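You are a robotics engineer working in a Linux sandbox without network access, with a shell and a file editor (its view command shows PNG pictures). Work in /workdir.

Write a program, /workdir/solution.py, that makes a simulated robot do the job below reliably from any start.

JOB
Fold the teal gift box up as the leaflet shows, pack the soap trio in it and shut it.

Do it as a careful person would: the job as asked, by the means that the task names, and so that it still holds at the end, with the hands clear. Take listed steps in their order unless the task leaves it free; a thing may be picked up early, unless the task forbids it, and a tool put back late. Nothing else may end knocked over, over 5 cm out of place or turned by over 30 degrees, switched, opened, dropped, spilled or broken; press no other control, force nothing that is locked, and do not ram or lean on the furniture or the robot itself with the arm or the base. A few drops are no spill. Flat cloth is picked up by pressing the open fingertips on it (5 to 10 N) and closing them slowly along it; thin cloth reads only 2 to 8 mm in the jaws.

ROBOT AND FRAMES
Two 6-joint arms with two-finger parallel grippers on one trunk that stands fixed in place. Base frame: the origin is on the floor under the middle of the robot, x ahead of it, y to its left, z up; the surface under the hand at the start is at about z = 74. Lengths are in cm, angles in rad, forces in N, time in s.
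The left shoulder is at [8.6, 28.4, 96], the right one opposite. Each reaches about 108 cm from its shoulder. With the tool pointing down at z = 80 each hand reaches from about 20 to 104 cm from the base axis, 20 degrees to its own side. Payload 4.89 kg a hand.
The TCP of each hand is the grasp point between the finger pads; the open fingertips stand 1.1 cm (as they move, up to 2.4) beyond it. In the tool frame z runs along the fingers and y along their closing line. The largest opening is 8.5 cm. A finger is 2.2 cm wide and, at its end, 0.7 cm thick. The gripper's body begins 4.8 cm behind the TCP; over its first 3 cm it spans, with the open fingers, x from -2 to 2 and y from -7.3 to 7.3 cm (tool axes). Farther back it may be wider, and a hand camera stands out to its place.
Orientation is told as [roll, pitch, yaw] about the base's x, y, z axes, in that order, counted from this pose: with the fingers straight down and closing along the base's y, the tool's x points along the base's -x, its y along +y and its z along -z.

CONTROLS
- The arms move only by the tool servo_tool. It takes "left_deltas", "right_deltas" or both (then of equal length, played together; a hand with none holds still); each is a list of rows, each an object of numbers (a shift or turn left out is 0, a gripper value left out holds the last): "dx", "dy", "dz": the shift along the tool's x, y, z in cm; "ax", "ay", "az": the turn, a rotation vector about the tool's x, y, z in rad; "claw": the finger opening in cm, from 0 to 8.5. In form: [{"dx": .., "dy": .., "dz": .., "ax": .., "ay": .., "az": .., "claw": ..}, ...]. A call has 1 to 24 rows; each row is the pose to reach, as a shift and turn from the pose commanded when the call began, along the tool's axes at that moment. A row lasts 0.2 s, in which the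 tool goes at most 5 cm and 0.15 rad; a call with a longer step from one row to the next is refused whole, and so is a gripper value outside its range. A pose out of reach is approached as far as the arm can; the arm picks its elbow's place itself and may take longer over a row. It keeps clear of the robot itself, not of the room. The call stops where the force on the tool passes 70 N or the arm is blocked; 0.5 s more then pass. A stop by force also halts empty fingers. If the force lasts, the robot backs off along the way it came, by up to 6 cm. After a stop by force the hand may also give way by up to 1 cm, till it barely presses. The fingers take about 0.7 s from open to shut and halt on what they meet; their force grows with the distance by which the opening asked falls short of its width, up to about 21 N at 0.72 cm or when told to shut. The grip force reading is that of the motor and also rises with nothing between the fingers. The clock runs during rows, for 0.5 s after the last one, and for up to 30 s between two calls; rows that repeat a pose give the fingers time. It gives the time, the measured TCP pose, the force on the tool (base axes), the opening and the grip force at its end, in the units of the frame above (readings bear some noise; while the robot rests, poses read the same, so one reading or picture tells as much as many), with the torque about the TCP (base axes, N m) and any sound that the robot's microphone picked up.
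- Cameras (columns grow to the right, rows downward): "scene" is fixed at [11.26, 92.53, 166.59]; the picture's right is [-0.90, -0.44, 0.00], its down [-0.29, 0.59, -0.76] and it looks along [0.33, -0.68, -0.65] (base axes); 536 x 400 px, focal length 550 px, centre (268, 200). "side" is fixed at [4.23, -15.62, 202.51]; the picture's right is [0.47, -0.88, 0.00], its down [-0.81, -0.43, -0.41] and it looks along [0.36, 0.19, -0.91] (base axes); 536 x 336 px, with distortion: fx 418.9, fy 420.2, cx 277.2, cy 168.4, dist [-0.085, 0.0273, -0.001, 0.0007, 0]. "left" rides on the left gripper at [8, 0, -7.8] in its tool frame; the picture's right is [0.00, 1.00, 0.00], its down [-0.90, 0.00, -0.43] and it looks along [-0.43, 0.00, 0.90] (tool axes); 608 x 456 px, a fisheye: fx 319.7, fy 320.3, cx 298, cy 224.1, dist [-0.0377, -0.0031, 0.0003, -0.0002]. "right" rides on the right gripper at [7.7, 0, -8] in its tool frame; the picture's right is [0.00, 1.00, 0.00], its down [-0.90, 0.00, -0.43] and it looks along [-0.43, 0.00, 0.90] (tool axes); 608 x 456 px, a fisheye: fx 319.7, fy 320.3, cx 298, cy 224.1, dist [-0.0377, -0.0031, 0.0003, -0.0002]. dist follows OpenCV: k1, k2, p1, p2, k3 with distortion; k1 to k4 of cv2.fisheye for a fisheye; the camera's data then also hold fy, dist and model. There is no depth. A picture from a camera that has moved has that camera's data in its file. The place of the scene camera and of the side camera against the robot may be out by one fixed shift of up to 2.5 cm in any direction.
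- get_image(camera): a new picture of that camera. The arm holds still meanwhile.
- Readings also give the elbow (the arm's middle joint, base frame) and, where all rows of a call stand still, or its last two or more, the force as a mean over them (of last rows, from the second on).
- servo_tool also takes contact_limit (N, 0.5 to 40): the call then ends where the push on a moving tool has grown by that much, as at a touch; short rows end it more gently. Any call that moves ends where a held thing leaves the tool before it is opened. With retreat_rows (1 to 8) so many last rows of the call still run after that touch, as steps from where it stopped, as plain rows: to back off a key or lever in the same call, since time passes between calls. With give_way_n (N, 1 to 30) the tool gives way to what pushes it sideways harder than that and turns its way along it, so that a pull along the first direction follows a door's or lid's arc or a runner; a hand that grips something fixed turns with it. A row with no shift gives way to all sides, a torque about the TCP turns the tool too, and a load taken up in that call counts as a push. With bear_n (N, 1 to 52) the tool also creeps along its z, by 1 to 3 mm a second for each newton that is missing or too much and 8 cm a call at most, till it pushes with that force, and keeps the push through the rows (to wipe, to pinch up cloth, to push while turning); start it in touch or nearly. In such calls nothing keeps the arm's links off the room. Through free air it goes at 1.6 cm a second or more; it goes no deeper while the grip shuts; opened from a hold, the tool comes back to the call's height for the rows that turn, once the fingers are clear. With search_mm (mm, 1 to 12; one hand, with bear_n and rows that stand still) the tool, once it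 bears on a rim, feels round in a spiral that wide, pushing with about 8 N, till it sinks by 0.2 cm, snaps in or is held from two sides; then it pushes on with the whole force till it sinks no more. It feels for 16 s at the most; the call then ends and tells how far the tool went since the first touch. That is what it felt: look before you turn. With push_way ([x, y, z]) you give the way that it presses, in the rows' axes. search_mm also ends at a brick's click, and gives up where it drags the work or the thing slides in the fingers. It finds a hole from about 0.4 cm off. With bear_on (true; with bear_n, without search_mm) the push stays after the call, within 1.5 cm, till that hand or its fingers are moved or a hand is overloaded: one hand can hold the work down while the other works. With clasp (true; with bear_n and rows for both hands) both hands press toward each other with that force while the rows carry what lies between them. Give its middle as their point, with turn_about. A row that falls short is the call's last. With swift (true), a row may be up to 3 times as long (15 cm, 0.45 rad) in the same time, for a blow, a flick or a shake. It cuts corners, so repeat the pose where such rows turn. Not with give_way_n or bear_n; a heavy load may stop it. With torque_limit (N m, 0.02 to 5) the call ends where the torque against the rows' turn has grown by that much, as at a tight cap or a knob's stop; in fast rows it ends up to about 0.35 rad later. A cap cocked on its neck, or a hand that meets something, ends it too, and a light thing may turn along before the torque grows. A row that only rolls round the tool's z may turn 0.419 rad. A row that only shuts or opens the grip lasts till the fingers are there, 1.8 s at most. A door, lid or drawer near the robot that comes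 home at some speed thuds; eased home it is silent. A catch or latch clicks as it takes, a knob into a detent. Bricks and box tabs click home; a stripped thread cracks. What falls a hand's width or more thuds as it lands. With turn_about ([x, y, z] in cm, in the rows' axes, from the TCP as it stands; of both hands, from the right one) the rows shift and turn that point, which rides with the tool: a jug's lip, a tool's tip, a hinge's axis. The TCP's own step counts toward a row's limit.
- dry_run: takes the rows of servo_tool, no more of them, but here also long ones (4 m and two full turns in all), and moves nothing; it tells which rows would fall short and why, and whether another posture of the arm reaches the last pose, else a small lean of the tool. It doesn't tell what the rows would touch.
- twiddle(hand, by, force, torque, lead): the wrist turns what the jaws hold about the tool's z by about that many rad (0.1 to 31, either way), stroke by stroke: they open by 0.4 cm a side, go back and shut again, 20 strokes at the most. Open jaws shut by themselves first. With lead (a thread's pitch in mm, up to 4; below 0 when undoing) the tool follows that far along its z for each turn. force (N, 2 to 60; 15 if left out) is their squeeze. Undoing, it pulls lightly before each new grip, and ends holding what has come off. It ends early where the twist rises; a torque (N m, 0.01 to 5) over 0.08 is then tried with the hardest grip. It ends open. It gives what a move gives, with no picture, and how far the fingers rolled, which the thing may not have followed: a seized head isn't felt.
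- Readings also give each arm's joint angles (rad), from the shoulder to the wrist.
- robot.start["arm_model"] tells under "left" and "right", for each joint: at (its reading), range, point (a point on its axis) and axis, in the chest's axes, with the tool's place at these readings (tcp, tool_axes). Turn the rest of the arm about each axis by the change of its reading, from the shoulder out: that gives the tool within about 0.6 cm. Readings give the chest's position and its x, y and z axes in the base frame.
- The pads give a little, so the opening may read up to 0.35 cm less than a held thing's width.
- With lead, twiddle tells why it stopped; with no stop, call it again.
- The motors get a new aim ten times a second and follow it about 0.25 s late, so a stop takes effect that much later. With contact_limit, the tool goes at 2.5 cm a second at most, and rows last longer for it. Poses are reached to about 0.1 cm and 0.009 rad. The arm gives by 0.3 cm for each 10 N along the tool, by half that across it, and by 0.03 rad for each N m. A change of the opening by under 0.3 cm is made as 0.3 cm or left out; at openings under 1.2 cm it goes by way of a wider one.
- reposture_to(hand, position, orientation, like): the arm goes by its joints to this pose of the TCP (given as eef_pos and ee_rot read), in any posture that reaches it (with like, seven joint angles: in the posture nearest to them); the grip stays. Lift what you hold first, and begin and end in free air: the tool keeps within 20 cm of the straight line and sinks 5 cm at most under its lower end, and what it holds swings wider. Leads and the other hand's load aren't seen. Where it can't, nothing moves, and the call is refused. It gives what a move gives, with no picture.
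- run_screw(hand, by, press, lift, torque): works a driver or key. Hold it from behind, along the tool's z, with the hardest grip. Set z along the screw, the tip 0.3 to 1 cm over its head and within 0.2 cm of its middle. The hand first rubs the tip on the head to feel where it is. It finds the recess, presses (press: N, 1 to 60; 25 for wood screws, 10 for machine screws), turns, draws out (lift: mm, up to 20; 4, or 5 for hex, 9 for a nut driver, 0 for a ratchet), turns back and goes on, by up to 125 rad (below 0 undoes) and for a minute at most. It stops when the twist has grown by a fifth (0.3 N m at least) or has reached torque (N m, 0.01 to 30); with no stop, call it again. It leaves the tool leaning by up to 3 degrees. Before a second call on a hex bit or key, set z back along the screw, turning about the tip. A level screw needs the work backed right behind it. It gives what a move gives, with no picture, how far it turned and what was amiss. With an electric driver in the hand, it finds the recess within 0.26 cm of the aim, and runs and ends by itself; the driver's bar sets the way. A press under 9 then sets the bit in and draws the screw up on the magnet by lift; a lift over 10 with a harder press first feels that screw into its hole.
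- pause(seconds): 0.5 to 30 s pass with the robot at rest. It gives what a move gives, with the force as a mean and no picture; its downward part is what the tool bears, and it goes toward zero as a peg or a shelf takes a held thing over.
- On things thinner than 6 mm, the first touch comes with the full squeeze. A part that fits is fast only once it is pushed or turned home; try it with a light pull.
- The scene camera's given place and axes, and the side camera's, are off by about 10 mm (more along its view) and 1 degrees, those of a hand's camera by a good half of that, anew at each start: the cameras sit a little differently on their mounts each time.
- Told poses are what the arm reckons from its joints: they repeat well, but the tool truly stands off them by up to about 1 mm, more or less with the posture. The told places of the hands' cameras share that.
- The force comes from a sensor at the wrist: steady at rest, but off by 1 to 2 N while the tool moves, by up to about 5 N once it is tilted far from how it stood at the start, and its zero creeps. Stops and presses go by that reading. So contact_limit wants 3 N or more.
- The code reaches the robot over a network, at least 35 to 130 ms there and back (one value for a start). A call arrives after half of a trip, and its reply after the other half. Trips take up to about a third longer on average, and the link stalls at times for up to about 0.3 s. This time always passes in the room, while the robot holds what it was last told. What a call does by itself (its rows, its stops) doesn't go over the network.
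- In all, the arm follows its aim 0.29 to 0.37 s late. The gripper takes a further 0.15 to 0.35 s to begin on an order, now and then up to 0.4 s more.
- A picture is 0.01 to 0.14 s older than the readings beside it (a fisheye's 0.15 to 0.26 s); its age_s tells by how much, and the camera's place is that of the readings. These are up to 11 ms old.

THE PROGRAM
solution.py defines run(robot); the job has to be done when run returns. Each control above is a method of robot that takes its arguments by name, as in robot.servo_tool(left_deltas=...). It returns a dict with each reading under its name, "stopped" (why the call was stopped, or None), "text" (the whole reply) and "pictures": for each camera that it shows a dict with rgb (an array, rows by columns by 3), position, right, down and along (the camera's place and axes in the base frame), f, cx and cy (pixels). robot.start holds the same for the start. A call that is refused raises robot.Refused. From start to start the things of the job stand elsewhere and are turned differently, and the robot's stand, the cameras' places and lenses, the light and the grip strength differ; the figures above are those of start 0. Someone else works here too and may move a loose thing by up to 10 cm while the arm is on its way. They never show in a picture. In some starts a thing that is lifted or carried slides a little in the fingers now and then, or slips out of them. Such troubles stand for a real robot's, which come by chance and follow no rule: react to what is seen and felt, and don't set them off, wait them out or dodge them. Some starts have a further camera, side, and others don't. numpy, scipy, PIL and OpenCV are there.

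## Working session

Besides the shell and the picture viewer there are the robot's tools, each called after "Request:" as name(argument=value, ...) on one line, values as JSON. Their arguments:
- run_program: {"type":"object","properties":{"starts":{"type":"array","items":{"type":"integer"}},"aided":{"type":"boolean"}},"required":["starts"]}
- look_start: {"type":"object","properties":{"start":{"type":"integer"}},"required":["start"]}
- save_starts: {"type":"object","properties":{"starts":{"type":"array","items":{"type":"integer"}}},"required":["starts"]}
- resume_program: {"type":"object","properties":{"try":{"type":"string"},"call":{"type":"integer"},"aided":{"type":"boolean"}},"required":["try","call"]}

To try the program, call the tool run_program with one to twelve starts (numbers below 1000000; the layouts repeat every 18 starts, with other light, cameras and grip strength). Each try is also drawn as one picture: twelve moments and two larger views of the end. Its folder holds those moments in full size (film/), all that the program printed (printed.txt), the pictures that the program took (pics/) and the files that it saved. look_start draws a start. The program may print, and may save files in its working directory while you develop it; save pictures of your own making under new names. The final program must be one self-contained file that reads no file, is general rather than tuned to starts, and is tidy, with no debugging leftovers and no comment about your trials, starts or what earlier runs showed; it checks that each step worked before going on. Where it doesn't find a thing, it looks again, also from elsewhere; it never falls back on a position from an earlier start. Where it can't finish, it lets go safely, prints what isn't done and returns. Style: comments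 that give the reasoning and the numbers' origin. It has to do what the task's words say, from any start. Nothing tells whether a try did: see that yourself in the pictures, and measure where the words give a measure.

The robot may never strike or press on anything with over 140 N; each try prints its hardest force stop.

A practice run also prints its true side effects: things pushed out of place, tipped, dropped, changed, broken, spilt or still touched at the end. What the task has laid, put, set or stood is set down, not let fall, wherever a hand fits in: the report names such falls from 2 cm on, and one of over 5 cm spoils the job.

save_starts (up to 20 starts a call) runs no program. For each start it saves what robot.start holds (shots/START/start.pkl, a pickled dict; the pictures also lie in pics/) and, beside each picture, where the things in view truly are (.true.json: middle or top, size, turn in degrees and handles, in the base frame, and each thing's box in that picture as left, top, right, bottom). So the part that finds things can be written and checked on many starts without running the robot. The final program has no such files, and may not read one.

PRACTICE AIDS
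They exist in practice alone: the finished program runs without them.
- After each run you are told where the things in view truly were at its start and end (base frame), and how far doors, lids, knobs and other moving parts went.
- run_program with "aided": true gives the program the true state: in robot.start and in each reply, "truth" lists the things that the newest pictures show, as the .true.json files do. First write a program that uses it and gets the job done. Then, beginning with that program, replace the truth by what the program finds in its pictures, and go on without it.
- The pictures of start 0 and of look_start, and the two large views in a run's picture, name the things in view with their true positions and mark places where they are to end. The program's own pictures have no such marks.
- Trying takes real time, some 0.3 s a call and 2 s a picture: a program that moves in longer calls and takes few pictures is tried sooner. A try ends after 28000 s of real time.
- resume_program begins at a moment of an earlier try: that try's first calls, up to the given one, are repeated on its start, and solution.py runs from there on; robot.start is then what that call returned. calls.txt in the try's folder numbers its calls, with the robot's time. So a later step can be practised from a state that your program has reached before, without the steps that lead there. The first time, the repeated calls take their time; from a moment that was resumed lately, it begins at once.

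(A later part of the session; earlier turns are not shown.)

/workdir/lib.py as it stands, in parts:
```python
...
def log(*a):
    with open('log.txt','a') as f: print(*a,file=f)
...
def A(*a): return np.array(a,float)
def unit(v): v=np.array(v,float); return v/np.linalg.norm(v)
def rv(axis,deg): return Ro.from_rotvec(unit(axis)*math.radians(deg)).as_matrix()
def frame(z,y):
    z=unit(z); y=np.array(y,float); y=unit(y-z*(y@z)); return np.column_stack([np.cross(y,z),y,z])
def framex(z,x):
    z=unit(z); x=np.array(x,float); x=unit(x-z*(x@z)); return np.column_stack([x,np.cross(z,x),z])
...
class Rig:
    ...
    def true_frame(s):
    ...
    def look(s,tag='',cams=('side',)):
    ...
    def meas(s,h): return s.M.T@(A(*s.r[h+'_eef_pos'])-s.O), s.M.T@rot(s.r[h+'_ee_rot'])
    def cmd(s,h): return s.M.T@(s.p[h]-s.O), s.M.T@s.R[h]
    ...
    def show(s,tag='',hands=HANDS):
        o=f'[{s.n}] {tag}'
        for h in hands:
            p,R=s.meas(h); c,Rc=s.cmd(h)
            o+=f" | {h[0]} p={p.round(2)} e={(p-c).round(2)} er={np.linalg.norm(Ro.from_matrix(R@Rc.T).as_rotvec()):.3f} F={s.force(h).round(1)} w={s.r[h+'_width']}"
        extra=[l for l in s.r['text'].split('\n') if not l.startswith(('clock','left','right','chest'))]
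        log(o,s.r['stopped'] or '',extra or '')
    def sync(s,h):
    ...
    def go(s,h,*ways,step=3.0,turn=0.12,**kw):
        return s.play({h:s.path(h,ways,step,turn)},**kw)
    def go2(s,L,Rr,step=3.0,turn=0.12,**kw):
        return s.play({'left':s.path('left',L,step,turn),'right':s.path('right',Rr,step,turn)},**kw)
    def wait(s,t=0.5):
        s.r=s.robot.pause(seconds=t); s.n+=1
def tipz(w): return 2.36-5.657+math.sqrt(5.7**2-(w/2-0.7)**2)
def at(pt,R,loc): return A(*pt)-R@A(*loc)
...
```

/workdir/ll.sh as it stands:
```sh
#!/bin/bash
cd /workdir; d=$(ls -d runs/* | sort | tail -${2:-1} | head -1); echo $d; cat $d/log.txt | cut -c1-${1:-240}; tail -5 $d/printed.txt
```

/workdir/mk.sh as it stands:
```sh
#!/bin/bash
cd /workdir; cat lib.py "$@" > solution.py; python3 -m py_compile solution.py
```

Request:
run_program(starts=[4], aided=true)

```text
start 4: the program ran to its end; ended at 13 s after 8 calls; force stops 0; side effects: soap box is still touched; picture: runs/008_start4/film.png
truly, at the start (base frame, cm): teal gift box middle [37.4, 13.7, 74.1], turned -102.0 degrees; soap trio middle [40.7, -26.1, 75.4], turned 121.0 degrees; teal gift box inside top [37.8, 13.6, 74.3], turned -102.0 degrees; teal gift box left lid wing middle [55.8, 20.1, 74.1], turned to 0.0 degrees (shut 90.0, open 0.0); teal gift box left back ear middle [47.8, 23.2, 74.1], turned to 0.0 degrees (shut 90.0, open 0.0); teal gift box right lid wing middle [51.5, 0.3, 74.1], turned to 0.0 degrees (shut 90.0, open 0.0); teal gift box tuck flap middle [61.1, 8.6, 74.1], turned to -0.0 degrees (shut 90.0, open 0.0); teal gift box lid middle [53.5, 10.2, 74.1], turned to -0.0 degrees (shut 90.0, open 0.0); teal gift box left inner wall middle [41.2, 31.2, 74.1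], turned to 0.0 degrees (shut 90.0, open 0.0); teal gift box left wall top middle [40.6, 28.3, 74.1], turned to 0.0 degrees (shut 90.0, open 0.0); teal gift box right back ear middle [43.0, 0.8, 74.1], turned to 0.0 degrees (shut 90.0, open 0.0); teal gift box left outer wall middle [40.0, 25.4, 74.1], turned to -0.0 degrees (shut 90.0, open 0.0); teal gift box back wall middle [45.6, 11.9, 74.1], turned to -0.0 degrees (shut 90.0, open 0.0); teal gift box right inner wall middle [33.7, -3.8, 74.1], turned to 0.0 degrees (shut 90.0, open 0.0); teal gift box right wall top middle [34.3, -1.0, 74.1], turned to 0.0 degrees (shut 90.0, open 0.0); leaflet middle [86.0, 3.6, 87.3], turned -92.0 degrees
truly, at the end (base frame, cm): teal gift box middle [37.6, 13.8, 74.1], turned -101.0 degrees; soap trio middle [40.7, -26.1, 75.4], turned 121.0 degrees; teal gift box inside top [38.0, 13.7, 74.3], turned -101.0 degrees; teal gift box left outer wall middle [40.0, 25.5, 74.2], turned to 0.0 degrees (shut 90.0, open 0.0); teal gift box front wall middle [29.5, 15.4, 74.2], turned to 0.3 degrees (shut 90.0, open 0.0); teal gift box left wall top middle [40.5, 28.5, 74.2], turned to -0.0 degrees (shut 90.0, open 0.0); teal gift box left back ear middle [47.9, 23.4, 74.2], turned to 0.0 degrees (shut 90.0, open 0.0); teal gift box right front ear middle [27.4, 4.1, 74.2], turned to 0.0 degrees (shut 90.0, open 0.0); teal gift box left front ear middle [31.8, 26.6, 74.2], turned to 0.0 degrees (shut 90.0, open 0.0); teal gift box back wall middle [45.8, 12.2, 74.1], turned to -0.0 degrees (shut 90.0, open 0.0); teal gift box left inner wall middle [41.1, 31.3, 74.2], turned to -0.0 degrees (shut 90.0, open 0.0); teal gift box right outer wall middle [35.3, 2.0, 74.2], turned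 to 0.0 degrees (shut 90.0, open 0.0); teal gift box left lid wing middle [55.8, 20.5, 74.2], turned to 0.0 degrees (shut 90.0, open 0.0); teal gift box right wall top middle [34.7, -0.9, 74.2], turned to -0.0 degrees (shut 90.0, open 0.0); teal gift box lid middle [53.8, 10.6, 74.1], turned to 0.0 degrees (shut 90.0, open 0.0); teal gift box right inner wall middle [34.2, -3.8, 74.2], turned to -0.0 degrees (shut 90.0, open 0.0)
truly, parts that move: teal gift box left lid wing turns from 90 (shut) to 0 (open) degrees: 0 at the start, 0 to 0 on the way, 0 at the end; teal gift box left back ear turns from 90 (shut) to 0 (open) degrees: 0 at the start, 0 to 0 on the way, 0 at the end; teal gift box right lid wing turns from 90 (shut) to 0 (open) degrees: 0 at the start, 0 to 0 on the way, 0 at the end; teal gift box tuck flap turns from 90 (shut) to 0 (open) degrees: -0 at the start, -0 to -0 on the way, -0 at the end; teal gift box lid turns from 90 (shut) to 0 (open) degrees: -0 at the start, -0 to -0 on the way, 0 at the end; teal gift box left inner wall turns from 90 (shut) to 0 (open) degrees: 0 at the start, 0 to 0 on the way, -0 at the end; teal gift box left wall top turns from 90 (shut) to 0 (open) degrees: 0 at the start, 0 to 0 on the way, -0 at the end; teal gift box right back ear turns from 90 (shut) to 0 (open) degrees: 0 at the start, 0 to 0 on the way, 0 at the end
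```

```bash
cd /workdir; ./ll.sh 400
```

```text
runs/008_start4
[3] down | l p=[-7.51  1.03  2.38] e=[0.15 0.03 0.75] er=0.014 F=[ 6.7 -2.3 27.5] w=0.0 | r p=[  4.93 -12.62   2.49] e=[-0.07 -0.02  0.07] er=0.004 F=[ 0.2 -0.1 -0.1] w=0.0  
[4] touch | r p=[  4.95 -12.03   2.42] e=[0. 0. 0.] er=0.000 F=[ 0.1 -0.5 -0.3] w=0.0 stopped in row 5 (right hand): the force on the tool changed by as much as was asked; the commanded pose now lies on the row's line, as far along as the tool got ["stopped in row 5 (right hand): the force on the tool changed by as much as was asked; the commanded pose now lies on the row's line, as far along as t
[5] lift | l p=[-7.59  1.07  2.46] e=[0.07 0.07 0.83] er=0.015 F=[-1.7 -0.6  3.8] w=0.0 | r p=[  4.95 -11.03   3.76] e=[0. 0. 0.] er=0.000 F=[ 0.4 -0.  -0.4] w=0.0  
[6] LOOK lift: ([37.6, 13.8, 74.1], -101.0, 0) F=0 B=-0 LFe=0 RFe=0 LBe=0 Lo=0 Lt=-0 Li=-0 Ro=0 Rt=-0 Ri=-0 lid=0 Lw=0
[8] LOOK released: ([37.6, 13.8, 74.1], -101.0, 0) F=0 B=-0 LFe=0 RFe=0 LBe=0 Lo=0 Lt=-0 Li=-0 Ro=0 Rt=-0 Ri=-0 lid=0 Lw=0
```

```bash
cd /workdir; grep -o "stopped in row 5.*" runs/008_start4/log.txt | cut -c1-700 | tail -c 420; python3 - <<'E'
s=open('lib.py').read()
s=s.replace("log(o,s.r['stopped'] or '',extra or '')","log(o,(s.r['stopped'] or '')[:60],[e[:200] for e in extra if not e.startswith('stopped')] or '')")
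s+='''
def tip_pts(w=0):
    t=tipz(w); P=[]
    for sg in (-1,1):
        for x in (-1.1,1.1):
            P+=[(x,sg*w/2,t),(x,sg*(w/2+.4),t-.03),(x,sg*(w/2+1.2),t-.76)]
    return np.array(P)
def low(R,w=0):
    P=tip_pts(w)@R.T; z=P[:,2]; m=z<z.min()+0.02
    return P[m].mean(0)
def hold(g,h,uv,R,n=10,z=0.28,w=0):
    p=A(uv[0],uv[1],z)-low(R,w)
    g.go(h,(p+0.15*Z,R,w),step=1.5)
    g.go(h,(p+0.15*Z,R),(p+0.15*Z,R),bear_n=n,bear_on=True,push_way=[float(x) for x in R.T@-Z])
'''
open('lib.py','w').write(s)
E
cat > e1.py <<'E'
def run(robot):
    g=Rig(robot); g.true_frame()
    H=rv(V,-35)@D
    g.go2([((-6,0,15),H,0)],[((5,-13.5,15),D,0)]); g.go2([((-7,1,4),H,0)],[((5,-13,4),D,0)])
    z=2.42
    hold(g,'left',(-4,1),H,14); g.show('hold')
    g.go('right',((5,-12.6,z),D,0),step=.5); g.show('down')
    g.go('right',((5,-11,z),D),step=.2,contact_limit=3); g.show('touch')
    p,_=g.cmd('right')
    ways=[(p,D)]*3+[(p+A(0,5.3*(1-math.cos(t)),5.3*math.sin(t)),D) for t in np.radians(np.arange(1,16,1.5))]
    g.go('right',*ways,bear_n=3,push_way=[-1,0,0]); g.show('lift')
    g.look('lift')
    p,_=g.cmd('right')
    g.go('right',(p+A(0,-1,0),D)); g.look('released')
E
./mk.sh e1.py
```

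```text
stopped in row 5 (right hand): the force on the tool changed by as much as was asked; the commanded pose now lies on the row's line, as far along as the tool got ["stopped in row 5 (right hand): the force on the tool changed by as much as was asked; the commanded pose now lies on the row's line, as far along as the tool got"]
```

Request:
run_program(starts=[4], aided=true)

```text
start 4: the program ran to its end; ended at 15 s after 10 calls; force stops 0; side effects: soap box is still touched; picture: runs/009_start4/film.png
truly, at the start (base frame, cm): teal gift box middle [37.4, 13.7, 74.1], turned -102.0 degrees; soap trio middle [40.7, -26.1, 75.4], turned 121.0 degrees; teal gift box inside top [37.8, 13.6, 74.3], turned -102.0 degrees; teal gift box left lid wing middle [55.8, 20.1, 74.1], turned to 0.0 degrees (shut 90.0, open 0.0); teal gift box left back ear middle [47.8, 23.2, 74.1], turned to 0.0 degrees (shut 90.0, open 0.0); teal gift box right lid wing middle [51.5, 0.3, 74.1], turned to 0.0 degrees (shut 90.0, open 0.0); teal gift box tuck flap middle [61.1, 8.6, 74.1], turned to -0.0 degrees (shut 90.0, open 0.0); teal gift box lid middle [53.5, 10.2, 74.1], turned to -0.0 degrees (shut 90.0, open 0.0); teal gift box left inner wall middle [41.2, 31.2, 74.1], turned to 0.0 degrees (shut 90.0, open 0.0); teal gift box left wall top middle [40.6, 28.3, 74.1], turned to 0.0 degrees (shut 90.0, open 0.0); teal gift box right back ear middle [43.0, 0.8, 74.1], turned to 0.0 degrees (shut 90.0, open 0.0); teal gift box left outer wall middle [40.0, 25.4, 74.1], turned to -0.0 degrees (shut 90.0, open 0.0); teal gift box back wall middle [45.6, 11.9, 74.1], turned to -0.0 degrees (shut 90.0, open 0.0); teal gift box right inner wall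 middle [33.7, -3.8, 74.1], turned to 0.0 degrees (shut 90.0, open 0.0); teal gift box right wall top middle [34.3, -1.0, 74.1], turned to 0.0 degrees (shut 90.0, open 0.0); leaflet middle [86.0, 3.6, 87.3], turned -92.0 degrees
truly, at the end (base frame, cm): teal gift box middle [37.6, 13.7, 74.1], turned -101.0 degrees; soap trio middle [40.7, -26.1, 75.4], turned 121.0 degrees; teal gift box inside top [38.0, 13.6, 74.3], turned -101.0 degrees; teal gift box front wall middle [29.5, 15.3, 74.2], turned to 1.3 degrees (shut 90.0, open 0.0); teal gift box left outer wall middle [40.0, 25.5, 74.2], turned to 0.0 degrees (shut 90.0, open 0.0); teal gift box right front ear middle [27.4, 4.1, 74.2], turned to 0.0 degrees (shut 90.0, open 0.0); teal gift box back wall middle [45.8, 12.1, 74.2], turned to 0.0 degrees (shut 90.0, open 0.0); teal gift box left back ear middle [47.9, 23.3, 74.2], turned to 0.0 degrees (shut 90.0, open 0.0); teal gift box left wall top middle [40.6, 28.4, 74.2], turned to -0.0 degrees (shut 90.0, open 0.0); teal gift box left front ear middle [31.9, 26.6, 74.2], turned to 0.0 degrees (shut 90.0, open 0.0); teal gift box left inner wall middle [41.2, 31.3, 74.2], turned to -0.0 degrees (shut 90.0, open 0.0); teal gift box right outer wall middle [35.3, 1.9, 74.2], turned to 0.0 degrees (shut 90.0, open 0.0); teal gift box lid middle [53.8, 10.5, 74.2], turned to -0.0 degrees (shut 90.0, open 0.0); teal gift box right wall top middle [34.7, -1.0, 74.2], turned to -0.0 degrees (shut 90.0, open 0.0); teal gift box left lid wing middle [55.9, 20.4, 74.2], turned to 0.0 degrees (shut 90.0, open 0.0); teal gift box right back ear middle [43.4, 0.9, 74.2], turned to 0.0 degrees (shut 90.0, open 0.0)
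truly, parts that move: teal gift box left lid wing turns from 90 (shut) to 0 (open) degrees: 0 at the start, 0 to 0 on the way, 0 at the end; teal gift box left back ear turns from 90 (shut) to 0 (open) degrees: 0 at the start, 0 to 0 on the way, 0 at the end; teal gift box right lid wing turns from 90 (shut) to 0 (open) degrees: 0 at the start, 0 to 0 on the way, 0 at the end; teal gift box tuck flap turns from 90 (shut) to 0 (open) degrees: -0 at the start, -0 to -0 on the way, -0 at the end; teal gift box lid turns from 90 (shut) to 0 (open) degrees: -0 at the start, -0 to -0 on the way, -0 at the end; teal gift box left inner wall turns from 90 (shut) to 0 (open) degrees: 0 at the start, 0 to 0 on the way, -0 at the end; teal gift box left wall top turns from 90 (shut) to 0 (open) degrees: 0 at the start, 0 to 0 on the way, -0 at the end; teal gift box right back ear turns from 90 (shut) to 0 (open) degrees: 0 at the start, 0 to 0 on the way, 0 at the end
```

```bash
cd /workdir; ./ll.sh 400
```

```text
runs/009_start4
[4] hold | l p=[-5.01  0.95  2.34] e=[0. 0. 0.] er=0.000 F=[-0.6 -3.1 16.4] w=0.0 | r p=[  4.95 -13.     4.  ] e=[-0.05  0.    0.  ] er=0.003 F=[-0.2 -0.1  0.3] w=0.0  
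[5] down | l p=[-5.01  0.95  2.34] e=[0. 0. 0.] er=0.000 F=[ 0.4 -2.8 13.8] w=0.0 | r p=[  4.92 -12.59   2.4 ] e=[-0.08  0.01 -0.02] er=0.003 F=[ 0.3 -0.   0.5] w=0.0  
[6] touch | l p=[-5.08  1.04  2.37] e=[-0.07  0.09  0.03] er=0.003 F=[-1.  -1.1 12.1] w=0.0 | r p=[  4.91 -11.98   2.42] e=[0. 0. 0.] er=0.000 F=[ 0.1  0.  -0.2] w=0.0 stopped in row 6 (right hand): the force on the tool changed 
[7] lift | l p=[-5.1   1.06  2.36] e=[-0.08  0.1   0.02] er=0.003 F=[-1.7 -1.4 12.6] w=0.0 | r p=[  5.01 -11.17   3.77] e=[0. 0. 0.] er=0.000 F=[-0.1 -0.3 -0.6] w=0.0  
[8] LOOK lift: ([37.6, 13.7, 74.1], -101.0, 0) F=1 B=0 LFe=0 RFe=0 LBe=0 Lo=0 Lt=-0 Li=-0 Ro=0 Rt=-0 Ri=-0 lid=0 Lw=0
[10] LOOK released: ([37.6, 13.7, 74.1], -101.0, 0) F=1 B=0 LFe=0 RFe=0 LBe=0 RBe=0 Lo=0 Lt=-0 Li=-0 Ro=0 Rt=-0 lid=-0 Lw=0
```

```bash
cd /workdir; cat > e1.py <<'E'
def run(robot):
    g=Rig(robot); g.true_frame()
    H=rv(V,35)@framex(-Z,-U)
    H=framex(unit((.6,0,-.8)),-U)
    g.go2([((-6,0,15),H,8.5)],[((3,-13.5,15),D,0)]); g.go2([((-6,1,4),H,8.5)],[((3,-13,4),D,0)])
    z=2.42
    hold(g,'left',(-4,0),H,25,w=8.5); g.show('hold')
    g.go('right',((3,-12.6,z),D,0),step=.5); g.show('down')
    g.go('right',((3,-11,z),D),step=.2,contact_limit=3); g.show('touch')
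    p,_=g.cmd('right')
    g.go('right',(p,D),(p,D),(p,D),bear_n=7,push_way=[-1,0,0],bear_on=True); g.show('push')
    p,_=g.cmd('right')
    for a in (2,4,6,9,12,16,20):
        t=math.radians(a)
        q=g.cmd('right')[0]; q[2]=p[2]+5.3*math.sin(t)
        g.go('right',(q,D),(q,D),step=.1,bear_n=7,push_way=[-1,0,0],bear_on=True); g.show('lift%d'%a,['right'])
        if a in (6,20): g.look('lift')
    p,_=g.cmd('right')
    g.go('right',(p+A(0,-1.5,0),D)); g.look('released')
E
./mk.sh e1.py
```

```text
(no output)
```

Request:
run_program(starts=[4], aided=true)

```text
start 4: the program ran to its end; ended at 24 s after 18 calls; force stops 0; side effects: soap box is still touched; picture: runs/010_start4/film.png
truly, at the start (base frame, cm): teal gift box middle [37.4, 13.7, 74.1], turned -102.0 degrees; soap trio middle [40.7, -26.1, 75.4], turned 121.0 degrees; teal gift box inside top [37.8, 13.6, 74.3], turned -102.0 degrees; teal gift box left lid wing middle [55.8, 20.1, 74.1], turned to 0.0 degrees (shut 90.0, open 0.0); teal gift box left back ear middle [47.8, 23.2, 74.1], turned to 0.0 degrees (shut 90.0, open 0.0); teal gift box right lid wing middle [51.5, 0.3, 74.1], turned to 0.0 degrees (shut 90.0, open 0.0); teal gift box tuck flap middle [61.1, 8.6, 74.1], turned to -0.0 degrees (shut 90.0, open 0.0); teal gift box lid middle [53.5, 10.2, 74.1], turned to -0.0 degrees (shut 90.0, open 0.0); teal gift box left inner wall middle [41.2, 31.2, 74.1], turned to 0.0 degrees (shut 90.0, open 0.0); teal gift box left wall top middle [40.6, 28.3, 74.1], turned to 0.0 degrees (shut 90.0, open 0.0); teal gift box right back ear middle [43.0, 0.8, 74.1], turned to 0.0 degrees (shut 90.0, open 0.0); teal gift box left outer wall middle [40.0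, 25.4, 74.1], turned to -0.0 degrees (shut 90.0, open 0.0); teal gift box back wall middle [45.6, 11.9, 74.1], turned to -0.0 degrees (shut 90.0, open 0.0); teal gift box right inner wall middle [33.7, -3.8, 74.1], turned to 0.0 degrees (shut 90.0, open 0.0); teal gift box right wall top middle [34.3, -1.0, 74.1], turned to 0.0 degrees (shut 90.0, open 0.0); leaflet middle [86.0, 3.6, 87.3], turned -92.0 degrees
truly, at the end (base frame, cm): teal gift box middle [37.7, 13.7, 74.1], turned -101.0 degrees; soap trio middle [40.7, -26.1, 75.4], turned 121.0 degrees; teal gift box inside top [38.1, 13.6, 74.3], turned -101.0 degrees; teal gift box front wall middle [29.6, 15.3, 74.2], turned to 1.2 degrees (shut 90.0, open 0.0); teal gift box left outer wall middle [40.0, 25.5, 74.2], turned to 0.1 degrees (shut 90.0, open 0.0); teal gift box back wall middle [45.8, 12.1, 74.2], turned to 0.0 degrees (shut 90.0, open 0.0); teal gift box right front ear middle [27.4, 4.1, 74.2], turned to 0.0 degrees (shut 90.0, open 0.0); teal gift box left front ear middle [31.9, 26.6, 74.2], turned to 0.0 degrees (shut 90.0, open 0.0); teal gift box left wall top middle [40.6, 28.4, 74.2], turned to -0.0 degrees (shut 90.0, open 0.0); teal gift box left back ear middle [47.9, 23.4, 74.2], turned to 0.0 degrees (shut 90.0, open 0.0); teal gift box right outer wall middle [35.3, 2.0, 74.2], turned to 0.0 degrees (shut 90.0, open 0.0); teal gift box left inner wall middle [41.2, 31.3, 74.2], turned to -0.0 degrees (shut 90.0, open 0.0); teal gift box right wall top middle [34.7, -1.0, 74.2], turned to 0.0 degrees (shut 90.0, open 0.0); teal gift box lid middle [53.8, 10.5, 74.2], turned to -0.0 degrees (shut 90.0, open 0.0); teal gift box right back ear middle [43.4, 0.9, 74.2], turned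 to 0.0 degrees (shut 90.0, open 0.0); teal gift box left lid wing middle [55.9, 20.4, 74.2], turned to 0.0 degrees (shut 90.0, open 0.0)
truly, parts that move: teal gift box left lid wing turns from 90 (shut) to 0 (open) degrees: 0 at the start, 0 to 0 on the way, 0 at the end; teal gift box left back ear turns from 90 (shut) to 0 (open) degrees: 0 at the start, 0 to 0 on the way, 0 at the end; teal gift box right lid wing turns from 90 (shut) to 0 (open) degrees: 0 at the start, 0 to 0 on the way, 0 at the end; teal gift box tuck flap turns from 90 (shut) to 0 (open) degrees: -0 at the start, -0 to -0 on the way, -0 at the end; teal gift box lid turns from 90 (shut) to 0 (open) degrees: -0 at the start, -0 to -0 on the way, -0 at the end; teal gift box left inner wall turns from 90 (shut) to 0 (open) degrees: 0 at the start, 0 to 0 on the way, -0 at the end; teal gift box left wall top turns from 90 (shut) to 0 (open) degrees: 0 at the start, 0 to 0 on the way, -0 at the end; teal gift box right back ear turns from 90 (shut) to 0 (open) degrees: 0 at the start, 0 to 0 on the way, 0 at the end
```

```bash
cd /workdir; ./ll.sh 400
```

```text
runs/010_start4
[4] hold | l p=[-3.79  0.01  1.74] e=[0. 0. 0.] er=0.000 F=[ 2.1 -5.3 32.2] w=8.56 | r p=[  2.95 -13.06   4.05] e=[-0.05 -0.06  0.05] er=0.005 F=[0.2 0.2 0. ] w=0.0  
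[5] down | l p=[-3.79  0.01  1.75] e=[0.   0.   0.01] er=0.000 F=[ 1.3 -4.2 25.6] w=8.56 | r p=[  2.95 -12.63   2.47] e=[-0.05 -0.03  0.05] er=0.005 F=[ 0.3 -0.4  0. ] w=0.0  
[6] touch | l p=[-3.82  0.05  1.74] e=[-0.03  0.04  0.  ] er=0.003 F=[ 0.6 -2.6 24.8] w=8.56 | r p=[  2.99 -12.03   2.39] e=[0. 0. 0.] er=0.000 F=[ 0.1 -0.4 -0.1] w=0.0 stopped in row 6 (right hand): the force on the tool changed 
[7] push | l p=[-3.87  0.12  1.73] e=[-0.08  0.1  -0.01] er=0.005 F=[-0.3 -1.5 24.3] w=8.56 | r p=[  2.98 -11.83   2.42] e=[0. 0. 0.] er=0.000 F=[ 0.6 -4.4 -0.1] w=0.0  
[8] lift2 | r p=[  3.01 -11.79   2.53] e=[0. 0. 0.] er=0.000 F=[ 1.6 -6.1 -1.1] w=0.0  
[9] lift4 | r p=[  3.01 -11.76   2.79] e=[0. 0. 0.] er=0.000 F=[ 0.  -6.7 -1.5] w=0.0  
[10] lift6 | r p=[  2.99 -11.5    3.08] e=[0. 0. 0.] er=0.000 F=[ 0.4 -0.3 -0.7] w=0.0  
[11] LOOK lift: ([37.7, 13.7, 74.1], -101.0, 0) F=1 B=0 LFe=0 RFe=0 LBe=0 RBe=0 Lo=0 Lt=-0 Li=-0 Ro=0 Rt=0 lid=-0 Lw=0
[12] lift9 | r p=[  2.97 -10.68   3.22] e=[0. 0. 0.] er=0.000 F=[-0.  -0.4 -0.6] w=0.0  
[13] lift12 | r p=[ 2.95 -9.67  3.5 ] e=[0. 0. 0.] er=0.000 F=[ 0.2 -0.2 -0.2] w=0.0  
[14] lift16 | r p=[ 2.94 -8.59  3.9 ] e=[0. 0. 0.] er=0.000 F=[ 0.2 -0.8 -0.3] w=0.0  
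[15] lift20 | r p=[ 2.95 -7.58  4.28] e=[0. 0. 0.] er=0.000 F=[-0.1 -0.4 -0.2] w=0.0  
[16] LOOK lift: ([37.7, 13.7, 74.1], -101.0, 0) F=1 B=0 LFe=0 RFe=0 LBe=0 RBe=0 Lo=0 Lt=-0 Li=-0 Ro=0 Rt=0 Ri=-0 lid=-0
[18] LOOK released: ([37.7, 13.7, 74.1], -101.0, 0) F=1 B=0 LFe=0 RFe=0 LBe=0 RBe=0 Lo=0 Lt=-0 Li=-0 Ro=0 Rt=0 lid=-0 Lw=0
```

```bash
cd /workdir; cat > e1.py <<'E'
def hook(inw,t):
    # fingers lean toward inw by t degrees; tool +y is the outer finger
    t=math.radians(t); return frame(-Z*math.cos(t)+inw*math.sin(t),-inw)
def run(robot):
    g=Rig(robot); g.true_frame()
    H=framex(unit((.6,0,-.8)),-U)
    w=3; R=hook(V,12); e=(0,w/2,tipz(w)); h='right'
    g.go2([((-6,0,15),H,8.5)],[((4,-12,15),R,w)]); g.go2([((-6,1,4),H,8.5)],[(at((4,-12,1.5),R,e),R,w)])
    hold(g,'left',(-5,0),H,25,w=8.5); g.show('hold')
    g.go(h,(at((4,-11.6,.5),R,e),R))
    g.go(h,(at((4,-11.6,-.5),R,e),R),step=.1,contact_limit=3); g.show('table',[h])
    p,Rm=g.meas(h); z=(p+Rm@e)[2]; log('edge z',z)
    g.go(h,(at((4,-11.6,z+.03),R,e),R))
    for trial in range(2):
        g.go(h,(at((4,-10.3,z+.03),R,e),R),step=.2,contact_limit=3); g.show('touch',[h])
        p,Rm=g.meas(h); q=p+Rm@e; log('edge',q)
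        v=q[1]
        g.go(h,(at((4,v+.25,z+.03),R,e),R)); g.show('preload',[h])
        ways=[(at((4,v+.25+5.3*(1-math.cos(t)),z+.03+5.3*math.sin(t)),R,e),R) for t in np.radians([7,14,20])]
        g.go(h,*ways); g.show('lift',[h])
        g.look('lift')
        g.go(h,(at((4,-11.8,1.5),R,e),R),(at((4,-11.8,z+.03),R,e),R),step=1); g.look('released')
E
./mk.sh e1.py
```

```text
(no output)
```

Request:
run_program(starts=[4], aided=true)

```text
start 4: the program ran to its end; ended at 23 s after 19 calls; force stops 0; side effects: soap box is still touched; soap box front is still touched; picture: runs/011_start4/film.png
truly, at the start (base frame, cm): teal gift box middle [37.4, 13.7, 74.1], turned -102.0 degrees; soap trio middle [40.7, -26.1, 75.4], turned 121.0 degrees; teal gift box inside top [37.8, 13.6, 74.3], turned -102.0 degrees; teal gift box left lid wing middle [55.8, 20.1, 74.1], turned to 0.0 degrees (shut 90.0, open 0.0); teal gift box left back ear middle [47.8, 23.2, 74.1], turned to 0.0 degrees (shut 90.0, open 0.0); teal gift box right lid wing middle [51.5, 0.3, 74.1], turned to 0.0 degrees (shut 90.0, open 0.0); teal gift box tuck flap middle [61.1, 8.6, 74.1], turned to -0.0 degrees (shut 90.0, open 0.0); teal gift box lid middle [53.5, 10.2, 74.1], turned to -0.0 degrees (shut 90.0, open 0.0); teal gift box left inner wall middle [41.2, 31.2, 74.1], turned to 0.0 degrees (shut 90.0, open 0.0); teal gift box left wall top middle [40.6, 28.3, 74.1], turned to 0.0 degrees (shut 90.0, open 0.0); teal gift box right back ear middle [43.0, 0.8, 74.1], turned to 0.0 degrees (shut 90.0, open 0.0); teal gift box left outer wall middle [40.0, 25.4, 74.1], turned to -0.0 degrees (shut 90.0, open 0.0); teal gift box back wall middle [45.6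, 11.9, 74.1], turned to -0.0 degrees (shut 90.0, open 0.0); teal gift box right inner wall middle [33.7, -3.8, 74.1], turned to 0.0 degrees (shut 90.0, open 0.0); teal gift box right wall top middle [34.3, -1.0, 74.1], turned to 0.0 degrees (shut 90.0, open 0.0); leaflet middle [86.0, 3.6, 87.3], turned -92.0 degrees
truly, at the end (base frame, cm): teal gift box middle [37.6, 13.7, 74.1], turned -102.0 degrees; soap trio middle [40.7, -26.1, 75.4], turned 121.0 degrees; teal gift box inside top [38.0, 13.6, 74.3], turned -102.0 degrees; teal gift box front wall middle [29.5, 15.4, 74.2], turned to 0.5 degrees (shut 90.0, open 0.0); teal gift box left outer wall middle [40.0, 25.5, 74.2], turned to 0.0 degrees (shut 90.0, open 0.0); teal gift box right front ear middle [27.2, 4.1, 74.2], turned to 0.0 degrees (shut 90.0, open 0.0); teal gift box back wall middle [45.7, 12.0, 74.1], turned to 0.0 degrees (shut 90.0, open 0.0); teal gift box left wall top middle [40.6, 28.4, 74.2], turned to -0.0 degrees (shut 90.0, open 0.0); teal gift box left front ear middle [31.9, 26.6, 74.2], turned to 0.0 degrees (shut 90.0, open 0.0); teal gift box left back ear middle [47.9, 23.3, 74.2], turned to 0.0 degrees (shut 90.0, open 0.0); teal gift box left inner wall middle [41.2, 31.3, 74.2], turned to -0.0 degrees (shut 90.0, open 0.0); teal gift box right outer wall middle [35.1, 2.0, 74.2], turned to 0.0 degrees (shut 90.0, open 0.0); teal gift box right wall top middle [34.5, -1.0, 74.2], turned to -0.0 degrees (shut 90.0, open 0.0); teal gift box lid middle [53.7, 10.4, 74.2], turned to -0.0 degrees (shut 90.0, open 0.0); teal gift box left lid wing middle [55.8, 20.3, 74.2], turned to 0.0 degrees (shut 90.0, open 0.0); teal gift box right inner wall middle [33.9, -3.8, 74.2],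 turned to -0.0 degrees (shut 90.0, open 0.0)
truly, parts that move: teal gift box left lid wing turns from 90 (shut) to 0 (open) degrees: 0 at the start, 0 to 0 on the way, 0 at the end; teal gift box left back ear turns from 90 (shut) to 0 (open) degrees: 0 at the start, 0 to 0 on the way, 0 at the end; teal gift box right lid wing turns from 90 (shut) to 0 (open) degrees: 0 at the start, 0 to 0 on the way, 0 at the end; teal gift box tuck flap turns from 90 (shut) to 0 (open) degrees: -0 at the start, -0 to -0 on the way, -0 at the end; teal gift box lid turns from 90 (shut) to 0 (open) degrees: -0 at the start, -0 to -0 on the way, -0 at the end; teal gift box left inner wall turns from 90 (shut) to 0 (open) degrees: 0 at the start, 0 to 0 on the way, -0 at the end; teal gift box left wall top turns from 90 (shut) to 0 (open) degrees: 0 at the start, 0 to 0 on the way, -0 at the end; teal gift box right back ear turns from 90 (shut) to 0 (open) degrees: 0 at the start, 0 to 0 on the way, 0 at the end
```

```bash
cd /workdir; ./ll.sh 400
```

```text
runs/011_start4
[4] hold | l p=[-4.84 -0.04  1.75] e=[0. 0. 0.] er=0.000 F=[ 2.  -4.7 32.5] w=8.56 | r p=[  3.95 -11.02   4.14] e=[-0.05 -0.    0.03] er=0.002 F=[ 0.2 -0.3 -0.2] w=2.96  
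[6] table | r p=[  3.95 -10.66   2.18] e=[0. 0. 0.] er=0.000 F=[0.2 0.2 1.3] w=2.96 stopped in row 10 (right hand): the force on the tool change 
edge z -0.42673365251693607
[8] touch | r p=[ 4.02 -9.84  2.28] e=[0. 0. 0.] er=0.000 F=[ 0.1  0.  -0.5] w=2.96 stopped in row 6 (right hand): the force on the tool changed 
edge [  4.01225001 -10.82796574  -0.32575187]
[9] preload | r p=[ 3.99 -9.76  2.2 ] e=[-0.01 -0.16 -0.01] er=0.005 F=[ 1.2 -5.8  1.9] w=3.04  
[10] lift | r p=[ 4.03 -9.47  3.73] e=[ 0.03 -0.2  -0.29] er=0.006 F=[ 0.6 -5.  -4.4] w=3.04  
[11] LOOK lift: ([37.6, 13.7, 74.1], -102.0, 0) F=17 B=0 LFe=0 RFe=0 LBe=0 Lo=0 Lt=-0 Li=-0 Ro=0 Rt=-0 Ri=-0 lid=-0 Lw=0
[13] LOOK released: ([37.6, 13.7, 74.1], -102.0, 0) F=0 B=0 LFe=0 RFe=0 LBe=0 Lo=0 Lt=-0 Li=-0 Ro=0 Rt=-0 Ri=-0 lid=-0 Lw=0
[14] touch | r p=[  3.99 -10.81   2.21] e=[0. 0. 0.] er=0.000 F=[0.3 0.6 0.1] w=2.96 stopped in row 3 (right hand): the force on the tool changed 
edge [  3.99967976 -11.77701902  -0.40255392]
[15] preload | r p=[  3.98 -10.57   2.2 ] e=[-0.02 -0.02 -0.01] er=0.002 F=[ 0.4 -1.1  1.8] w=2.96  
[16] lift | r p=[  4.   -10.22   4.02] e=[ 0.    0.01 -0.  ] er=0.002 F=[-0.1  0.1 -0.5] w=2.96  
[17] LOOK lift: ([37.6, 13.7, 74.1], -102.0, 0) F=1 B=0 LFe=0 RFe=0 LBe=0 Lo=0 Lt=-0 Li=-0 Ro=0 Rt=-0 Ri=-0 lid=-0 Lw=0
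[19] LOOK released: ([37.6, 13.7, 74.1], -102.0, 0) F=0 B=0 LFe=0 RFe=0 LBe=0 Lo=0 Lt=-0 Li=-0 Ro=0 Rt=-0 Ri=-0 lid=-0 Lw=0
```

```bash
cd /workdir; cat >> lib.py <<'E'
def hook(inw,t):
    t=math.radians(t); return frame(-Z*math.cos(t)+inw*math.sin(t),-inw*math.cos(t)-Z*math.sin(t))
E
cat > e1.py <<'E'
def run(robot):
    g=Rig(robot); g.look(cams=('side','left','right')); g.true_frame()
    H=frame(unit((0,-.5,-.87)),-U)
    w=3; R=hook(V,6); e=(0,w/2,tipz(w)); h='right'; u=4
    g.go2([((-2,4,15),H,8.5)],[((u,-12,15),R,w)]); g.go2([((-2,4.5,4),H,8.5)],[(at((u,-12,1.5),R,e),R,w)])
    hold(g,'left',(-2,4),H,25,w=8.5); g.show('hold')
    g.go(h,(at((u,-11.6,.5),R,e),R))
    g.go(h,(at((u,-11.6,-.5),R,e),R),step=.1,contact_limit=3); g.show('table',[h])
    p,Rm=g.meas(h); z=(p+Rm@e)[2]; log('edge z',z)
    g.go(h,(at((u,-11.6,z+.03),R,e),R))
    g.go(h,(at((u,-10.3,z+.03),R,e),R),step=.2,contact_limit=3); g.show('touch',[h])
    p,Rm=g.meas(h); q=p+Rm@e; log('edge',q)
    v=q[1]
    g.go(h,(at((u,v+.3,z),R,e),R)); g.show('preload',[h])
    ways=[(at((u,v+.3+5.3*(1-math.cos(t)),z+.03+5.3*math.sin(t)),R,e),R) for t in np.radians([7,14,20])]
    g.go(h,*ways); g.show('lift',[h])
    g.look('lift')
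    g.wait(3); g.show('wait',[h]); g.look('waited')
    g.go(h,(at((u,-13.8,2.5),R,e),R),step=1); g.look('released')
E
./mk.sh e1.py
```

```text
(no output)
```

Request:
run_program(starts=[16], aided=true)

```text
start 16: the program ran to its end; ended at 21 s after 18 calls; force stops 0; side effects: soap box is still touched; picture: runs/012_start16/film.png
truly, at the start (base frame, cm): teal gift box middle [44.3, 18.9, 74.1], turned -124.0 degrees; soap trio middle [56.5, -22.8, 75.4], turned -163.0 degrees; teal gift box inside top [44.6, 18.7, 74.3], turned -124.0 degrees; teal gift box left inner wall middle [54.3, 33.8, 74.1], turned to 0.0 degrees (shut 90.0, open 0.0); teal gift box left wall top middle [52.6, 31.3, 74.1], turned to 0.0 degrees (shut 90.0, open 0.0); teal gift box left back ear middle [57.5, 23.9, 74.1], turned to 0.0 degrees (shut 90.0, open 0.0); teal gift box right lid wing middle [52.4, 1.3, 74.1], turned to 0.0 degrees (shut 90.0, open 0.0); teal gift box left outer wall middle [51.0, 28.9, 74.1], turned to -0.0 degrees (shut 90.0, open 0.0); teal gift box left lid wing middle [63.7, 18.1, 74.1], turned to 0.0 degrees (shut 90.0, open 0.0); teal gift box tuck flap middle [64.4, 5.4, 74.1], turned to -0.0 degrees (shut 90.0, open 0.0); leaflet middle [81.4, 3.4, 87.3], turned -89.0 degrees; teal gift box left front ear middle [43.9, 33.0, 74.1], turned to -0.0 degrees (shut 90.0, open 0.0); teal gift box right back ear middle [44.7, 4.8, 74.1], turned to 0.0 degrees (shut 90.0, open 0.0); teal gift box lid middle [57.9, 9.7, 74.1], turned to -0.0 degrees (shut 90.0, open 0.0); teal gift box back wall middle [51.2, 14.3, 74.1], turned to -0.0 degrees (shut 90.0, open 0.0); teal gift box front wall middle [37.4, 23.5, 74.1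], turned to 0.0 degrees (shut 90.0, open 0.0)
truly, at the end (base frame, cm): teal gift box middle [44.3, 18.9, 74.1], turned -124.0 degrees; soap trio middle [56.5, -22.8, 75.4], turned -163.0 degrees; teal gift box inside top [44.6, 18.7, 74.3], turned -124.0 degrees; teal gift box back wall middle [51.2, 14.2, 74.1], turned to 0.0 degrees (shut 90.0, open 0.0); teal gift box front wall middle [37.4, 23.5, 74.2], turned to -0.0 degrees (shut 90.0, open 0.0); teal gift box right front ear middle [31.1, 13.9, 74.2], turned to 0.0 degrees (shut 90.0, open 0.0); teal gift box left back ear middle [57.5, 23.8, 74.1], turned to 0.0 degrees (shut 90.0, open 0.0); teal gift box left outer wall middle [51.0, 28.8, 74.1], turned to 0.0 degrees (shut 90.0, open 0.0); teal gift box lid middle [58.0, 9.7, 74.1], turned to -0.0 degrees (shut 90.0, open 0.0); teal gift box left wall top middle [52.7, 31.3, 74.2], turned to -0.0 degrees (shut 90.0, open 0.0); teal gift box right back ear middle [44.7, 4.8, 74.2], turned to 0.0 degrees (shut 90.0, open 0.0); teal gift box right outer wall middle [37.6, 8.9, 74.2], turned to 0.0 degrees (shut 90.0, open 0.0); teal gift box left front ear middle [43.9, 33.0, 74.2], turned to 0.0 degrees (shut 90.0, open 0.0); teal gift box left lid wing middle [63.7, 18.0, 74.1], turned to 0.0 degrees (shut 90.0, open 0.0); teal gift box left inner wall middle [54.3, 33.8, 74.2], turned to -0.0 degrees (shut 90.0, open 0.0); teal gift box right wall top middle [36.0, 6.4, 74.2], turned to -0.0 degrees (shut 90.0, open 0.0)
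truly, parts that move: teal gift box left inner wall turns from 90 (shut) to 0 (open) degrees: 0 at the start, 0 to 0 on the way, -0 at the end; teal gift box left wall top turns from 90 (shut) to 0 (open) degrees: 0 at the start, 0 to 0 on the way, -0 at the end; teal gift box left back ear turns from 90 (shut) to 0 (open) degrees: 0 at the start, 0 to 0 on the way, 0 at the end; teal gift box right lid wing turns from 90 (shut) to 0 (open) degrees: 0 at the start, 0 to 0 on the way, 0 at the end; teal gift box left outer wall turns from 90 (shut) to 0 (open) degrees: -0 at the start, -0 to -0 on the way, 0 at the end; teal gift box left lid wing turns from 90 (shut) to 0 (open) degrees: 0 at the start, 0 to 0 on the way, 0 at the end; teal gift box tuck flap turns from 90 (shut) to 0 (open) degrees: -0 at the start, -0 to -0 on the way, -0 at the end; teal gift box left front ear turns from 90 (shut) to 0 (open) degrees: -0 at the start, -0 to -0 on the way, 0 at the end
```

```bash
cd /workdir; ./ll.sh 400
```

```text
runs/012_start16
[3] LOOK : ([44.3, 18.9, 74.1], -124.0, 0) F=0 B=-0 LFe=-0 LBe=0 RBe=0 Lo=-0 Lt=0 Li=0 lid=-0 Lw=0 Rw=0 tuck=-0
[7] hold | l p=[-2.    3.58  1.71] e=[0. 0. 0.] er=0.000 F=[ 0.  -7.2 26.3] w=8.55 | r p=[  4.03 -10.8    4.08] e=[ 0.03 -0.05  0.09] er=0.003 F=[0.4 0.1 0.4] w=3.0  
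[9] table | r p=[  4.1  -10.47   2.55] e=[0. 0. 0.] er=0.000 F=[0.2 0.2 0. ] w=3.0 stopped in row 7 (right hand): the force on the tool changed 
edge z 0.06163402498694959
[11] touch | r p=[ 3.98 -9.6   2.73] e=[0. 0. 0.] er=0.000 F=[-0.3  1.6  2.4] w=3.0 stopped in row 6 (right hand): the force on the tool changed 
edge [  3.97357286 -10.84821637   0.24164896]
[12] preload | r p=[ 3.94 -9.45  2.74] e=[-0.06 -0.15  0.19] er=0.007 F=[ 0.5 -3.4  7.6] w=3.04  
[13] lift | r p=[ 4.02 -8.95  4.26] e=[ 0.02  0.03 -0.13] er=0.010 F=[ 0.3  0.2 -0.6] w=3.0  
[14] LOOK lift: ([44.3, 18.9, 74.1], -124.0, 0) F=-0 B=0 LFe=0 RFe=0 LBe=0 RBe=0 Lo=0 Lt=-0 Li=-0 Ro=0 Rt=-0 lid=-0 Lw=0
[15] wait | r p=[ 4.   -8.95  4.27] e=[ 0.    0.04 -0.12] er=0.010 F=[ 0.2  0.2 -0.7] w=3.0  
[16] LOOK waited: ([44.3, 18.9, 74.1], -124.0, 0) F=-0 B=0 LFe=0 RFe=0 LBe=0 RBe=0 Lo=0 Lt=-0 Li=-0 Ro=0 Rt=-0 lid=-0 Lw=0
[18] LOOK released: ([44.3, 18.9, 74.1], -124.0, 0) F=-0 B=0 LFe=0 RFe=0 LBe=0 RBe=0 Lo=0 Lt=-0 Li=-0 Ro=0 Rt=-0 lid=-0 Lw=0
```

```bash
cd /workdir; cat > e1.py <<'E'
def run(robot):
    g=Rig(robot); g.O=A(37.6,13.7,74); g.M=rv(Z,-101.8)
    h='right'; w=3; u=4
    # move the holding hand to the back of the floor
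    p,Rl=g.cmd('left')
    H=frame(unit((0,-.5,-.87)),-U)
    def pose(a,s=0.9):
        t=max(12,min(35,90-a)); R=hook(V,t); a=math.radians(a)
        c=A(u,-5.63-5.3*math.cos(a)-0.14*math.sin(a),0.14+5.3*math.sin(a)-0.14*math.cos(a))
        if math.degrees(a)>78:
            c=A(u,-5.63-(5.3-s)*math.cos(a)-0.14*math.sin(a),0.14+(5.3-s)*math.sin(a)-0.14*math.cos(a)); s=0.1
        return (at(c,R,(0,w/2,tipz(w)-s)),R)
    g.go(h,pose(20,.7),pose(30),pose(40),step=.6); g.show('40',[h]); g.look('40')
    for a in (30,20,12):
        g.go(h,pose(a),step=.6); g.show(str(a),[h])
    g.look('12')
    g.go(h,*[pose(a) for a in (20,30,40,50,60)],step=.6); g.show('60',[h])
    g.go(h,*[pose(a) for a in (70,78)],step=.6); g.show('78',[h]); g.look('78')
    for a in (70,60,50,40,30,20):
        g.go(h,pose(a),step=.6); g.show(str(a),[h])
    g.look('20')
    g.go('left',(p+A(0,0,8),Rl),((-3,4.5,10),H),((-3,4.5,3),H)); hold(g,'left',(-3,4.6),H,20,w=8.5)
    for top in (100,120,140,155):
        g.go(h,*[pose(a) for a in range(40,top+1,5)],step=1.2,turn=.14); g.show(str(top),[h]); g.look(str(top))
        g.go(h,*[pose(a) for a in range(top,39,-10)],step=1.2,turn=.14); g.show('back',[h]); g.look('back')
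E
./mk.sh e1.py
```

```text
(no output)
```

Request:
resume_program(try="011_start4", call=11, aided=true)

```text
start 4: the program ran to its end; ended at 69 s after 35 calls; force stops 0; side effects: soap box is still touched; soap box front is still touched; picture: runs/013_start4/film.png
truly, at the start (base frame, cm): teal gift box middle [37.4, 13.7, 74.1], turned -102.0 degrees; soap trio middle [40.7, -26.1, 75.4], turned 121.0 degrees; teal gift box inside top [37.8, 13.6, 74.3], turned -102.0 degrees; teal gift box left lid wing middle [55.8, 20.1, 74.1], turned to 0.0 degrees (shut 90.0, open 0.0); teal gift box left back ear middle [47.8, 23.2, 74.1], turned to 0.0 degrees (shut 90.0, open 0.0); teal gift box right lid wing middle [51.5, 0.3, 74.1], turned to 0.0 degrees (shut 90.0, open 0.0); teal gift box tuck flap middle [61.1, 8.6, 74.1], turned to -0.0 degrees (shut 90.0, open 0.0); teal gift box lid middle [53.5, 10.2, 74.1], turned to -0.0 degrees (shut 90.0, open 0.0); teal gift box left inner wall middle [41.2, 31.2, 74.1], turned to 0.0 degrees (shut 90.0, open 0.0); teal gift box left wall top middle [40.6, 28.3, 74.1], turned to 0.0 degrees (shut 90.0, open 0.0); teal gift box right back ear middle [43.0, 0.8, 74.1], turned to 0.0 degrees (shut 90.0, open 0.0); teal gift box left outer wall middle [40.0, 25.4, 74.1], turned to -0.0 degrees (shut 90.0, open 0.0); teal gift box back wall middle [45.6, 11.9, 74.1], turned to -0.0 degrees (shut 90.0, open 0.0); teal gift box right inner wall middle [33.7, -3.8, 74.1], turned to 0.0 degrees (shut 90.0, open 0.0); teal gift box right wall top middle [34.3, -1.0, 74.1], turned to 0.0 degrees (shut 90.0, open 0.0); leaflet middle [86.0, 3.6, 87.3], turned -92.0 degrees
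truly, at the end (base frame, cm): teal gift box middle [38.4, 13.8, 74.1], turned -98.0 degrees; soap trio middle [40.7, -26.1, 75.4], turned 121.0 degrees; teal gift box inside top [38.8, 13.7, 74.3], turned -98.0 degrees; teal gift box back wall middle [46.6, 12.6, 74.2], turned to 0.0 degrees (shut 90.0, open 0.0); teal gift box front wall middle [31.8, 14.7, 76.6], turned to 68.7 degrees (shut 90.0, open 0.0); teal gift box right front ear middle [30.3, 3.3, 76.5], turned to -1.0 degrees (shut 90.0, open 0.0); teal gift box left back ear middle [48.1, 24.0, 74.2], turned to 0.6 degrees (shut 90.0, open 0.0); teal gift box left outer wall middle [40.0, 25.7, 74.2], turned to 0.2 degrees (shut 90.0, open 0.0); teal gift box lid middle [54.7, 11.5, 74.2], turned to -0.0 degrees (shut 90.0, open 0.0); teal gift box left wall top middle [40.4, 28.6, 74.2], turned to -0.0 degrees (shut 90.0, open 0.0); teal gift box left front ear middle [33.4, 26.0, 76.5], turned to -1.0 degrees (shut 90.0, open 0.0); teal gift box right outer wall middle [36.7, 1.9, 74.2], turned to 0.0 degrees (shut 90.0, open 0.0); teal gift box right back ear middle [44.9, 1.3, 74.2], turned to 0.0 degrees (shut 90.0, open 0.0); teal gift box left lid wing middle [56.2, 21.5, 74.2], turned to 0.5 degrees (shut 90.0, open 0.0); teal gift box left inner wall middle [40.9, 31.5, 74.2], turned to -0.0 degrees (shut 90.0, open 0.0); teal gift box right wall top middle [36.3, -1.1, 74.2], turned to -0.0 degrees (shut 90.0, open 0.0)
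truly, parts that move: teal gift box left lid wing turns from 90 (shut) to 0 (open) degrees: 0 at the start, 0 to 0.5 on the way, 0.5 at the end; teal gift box left back ear turns from 90 (shut) to 0 (open) degrees: 0 at the start, 0 to 0.6 on the way, 0.6 at the end; teal gift box right lid wing turns from 90 (shut) to 0 (open) degrees: 0 at the start, 0 to 0 on the way, 0 at the end; teal gift box tuck flap turns from 90 (shut) to 0 (open) degrees: -0 at the start, -0 to -0 on the way, -0 at the end; teal gift box lid turns from 90 (shut) to 0 (open) degrees: -0 at the start, -0 to -0 on the way, -0 at the end; teal gift box left inner wall turns from 90 (shut) to 0 (open) degrees: 0 at the start, 0 to 0 on the way, -0 at the end; teal gift box left wall top turns from 90 (shut) to 0 (open) degrees: 0 at the start, 0 to 0 on the way, -0 at the end; teal gift box right back ear turns from 90 (shut) to 0 (open) degrees: 0 at the start, 0 to 0 on the way, 0 at the end
```

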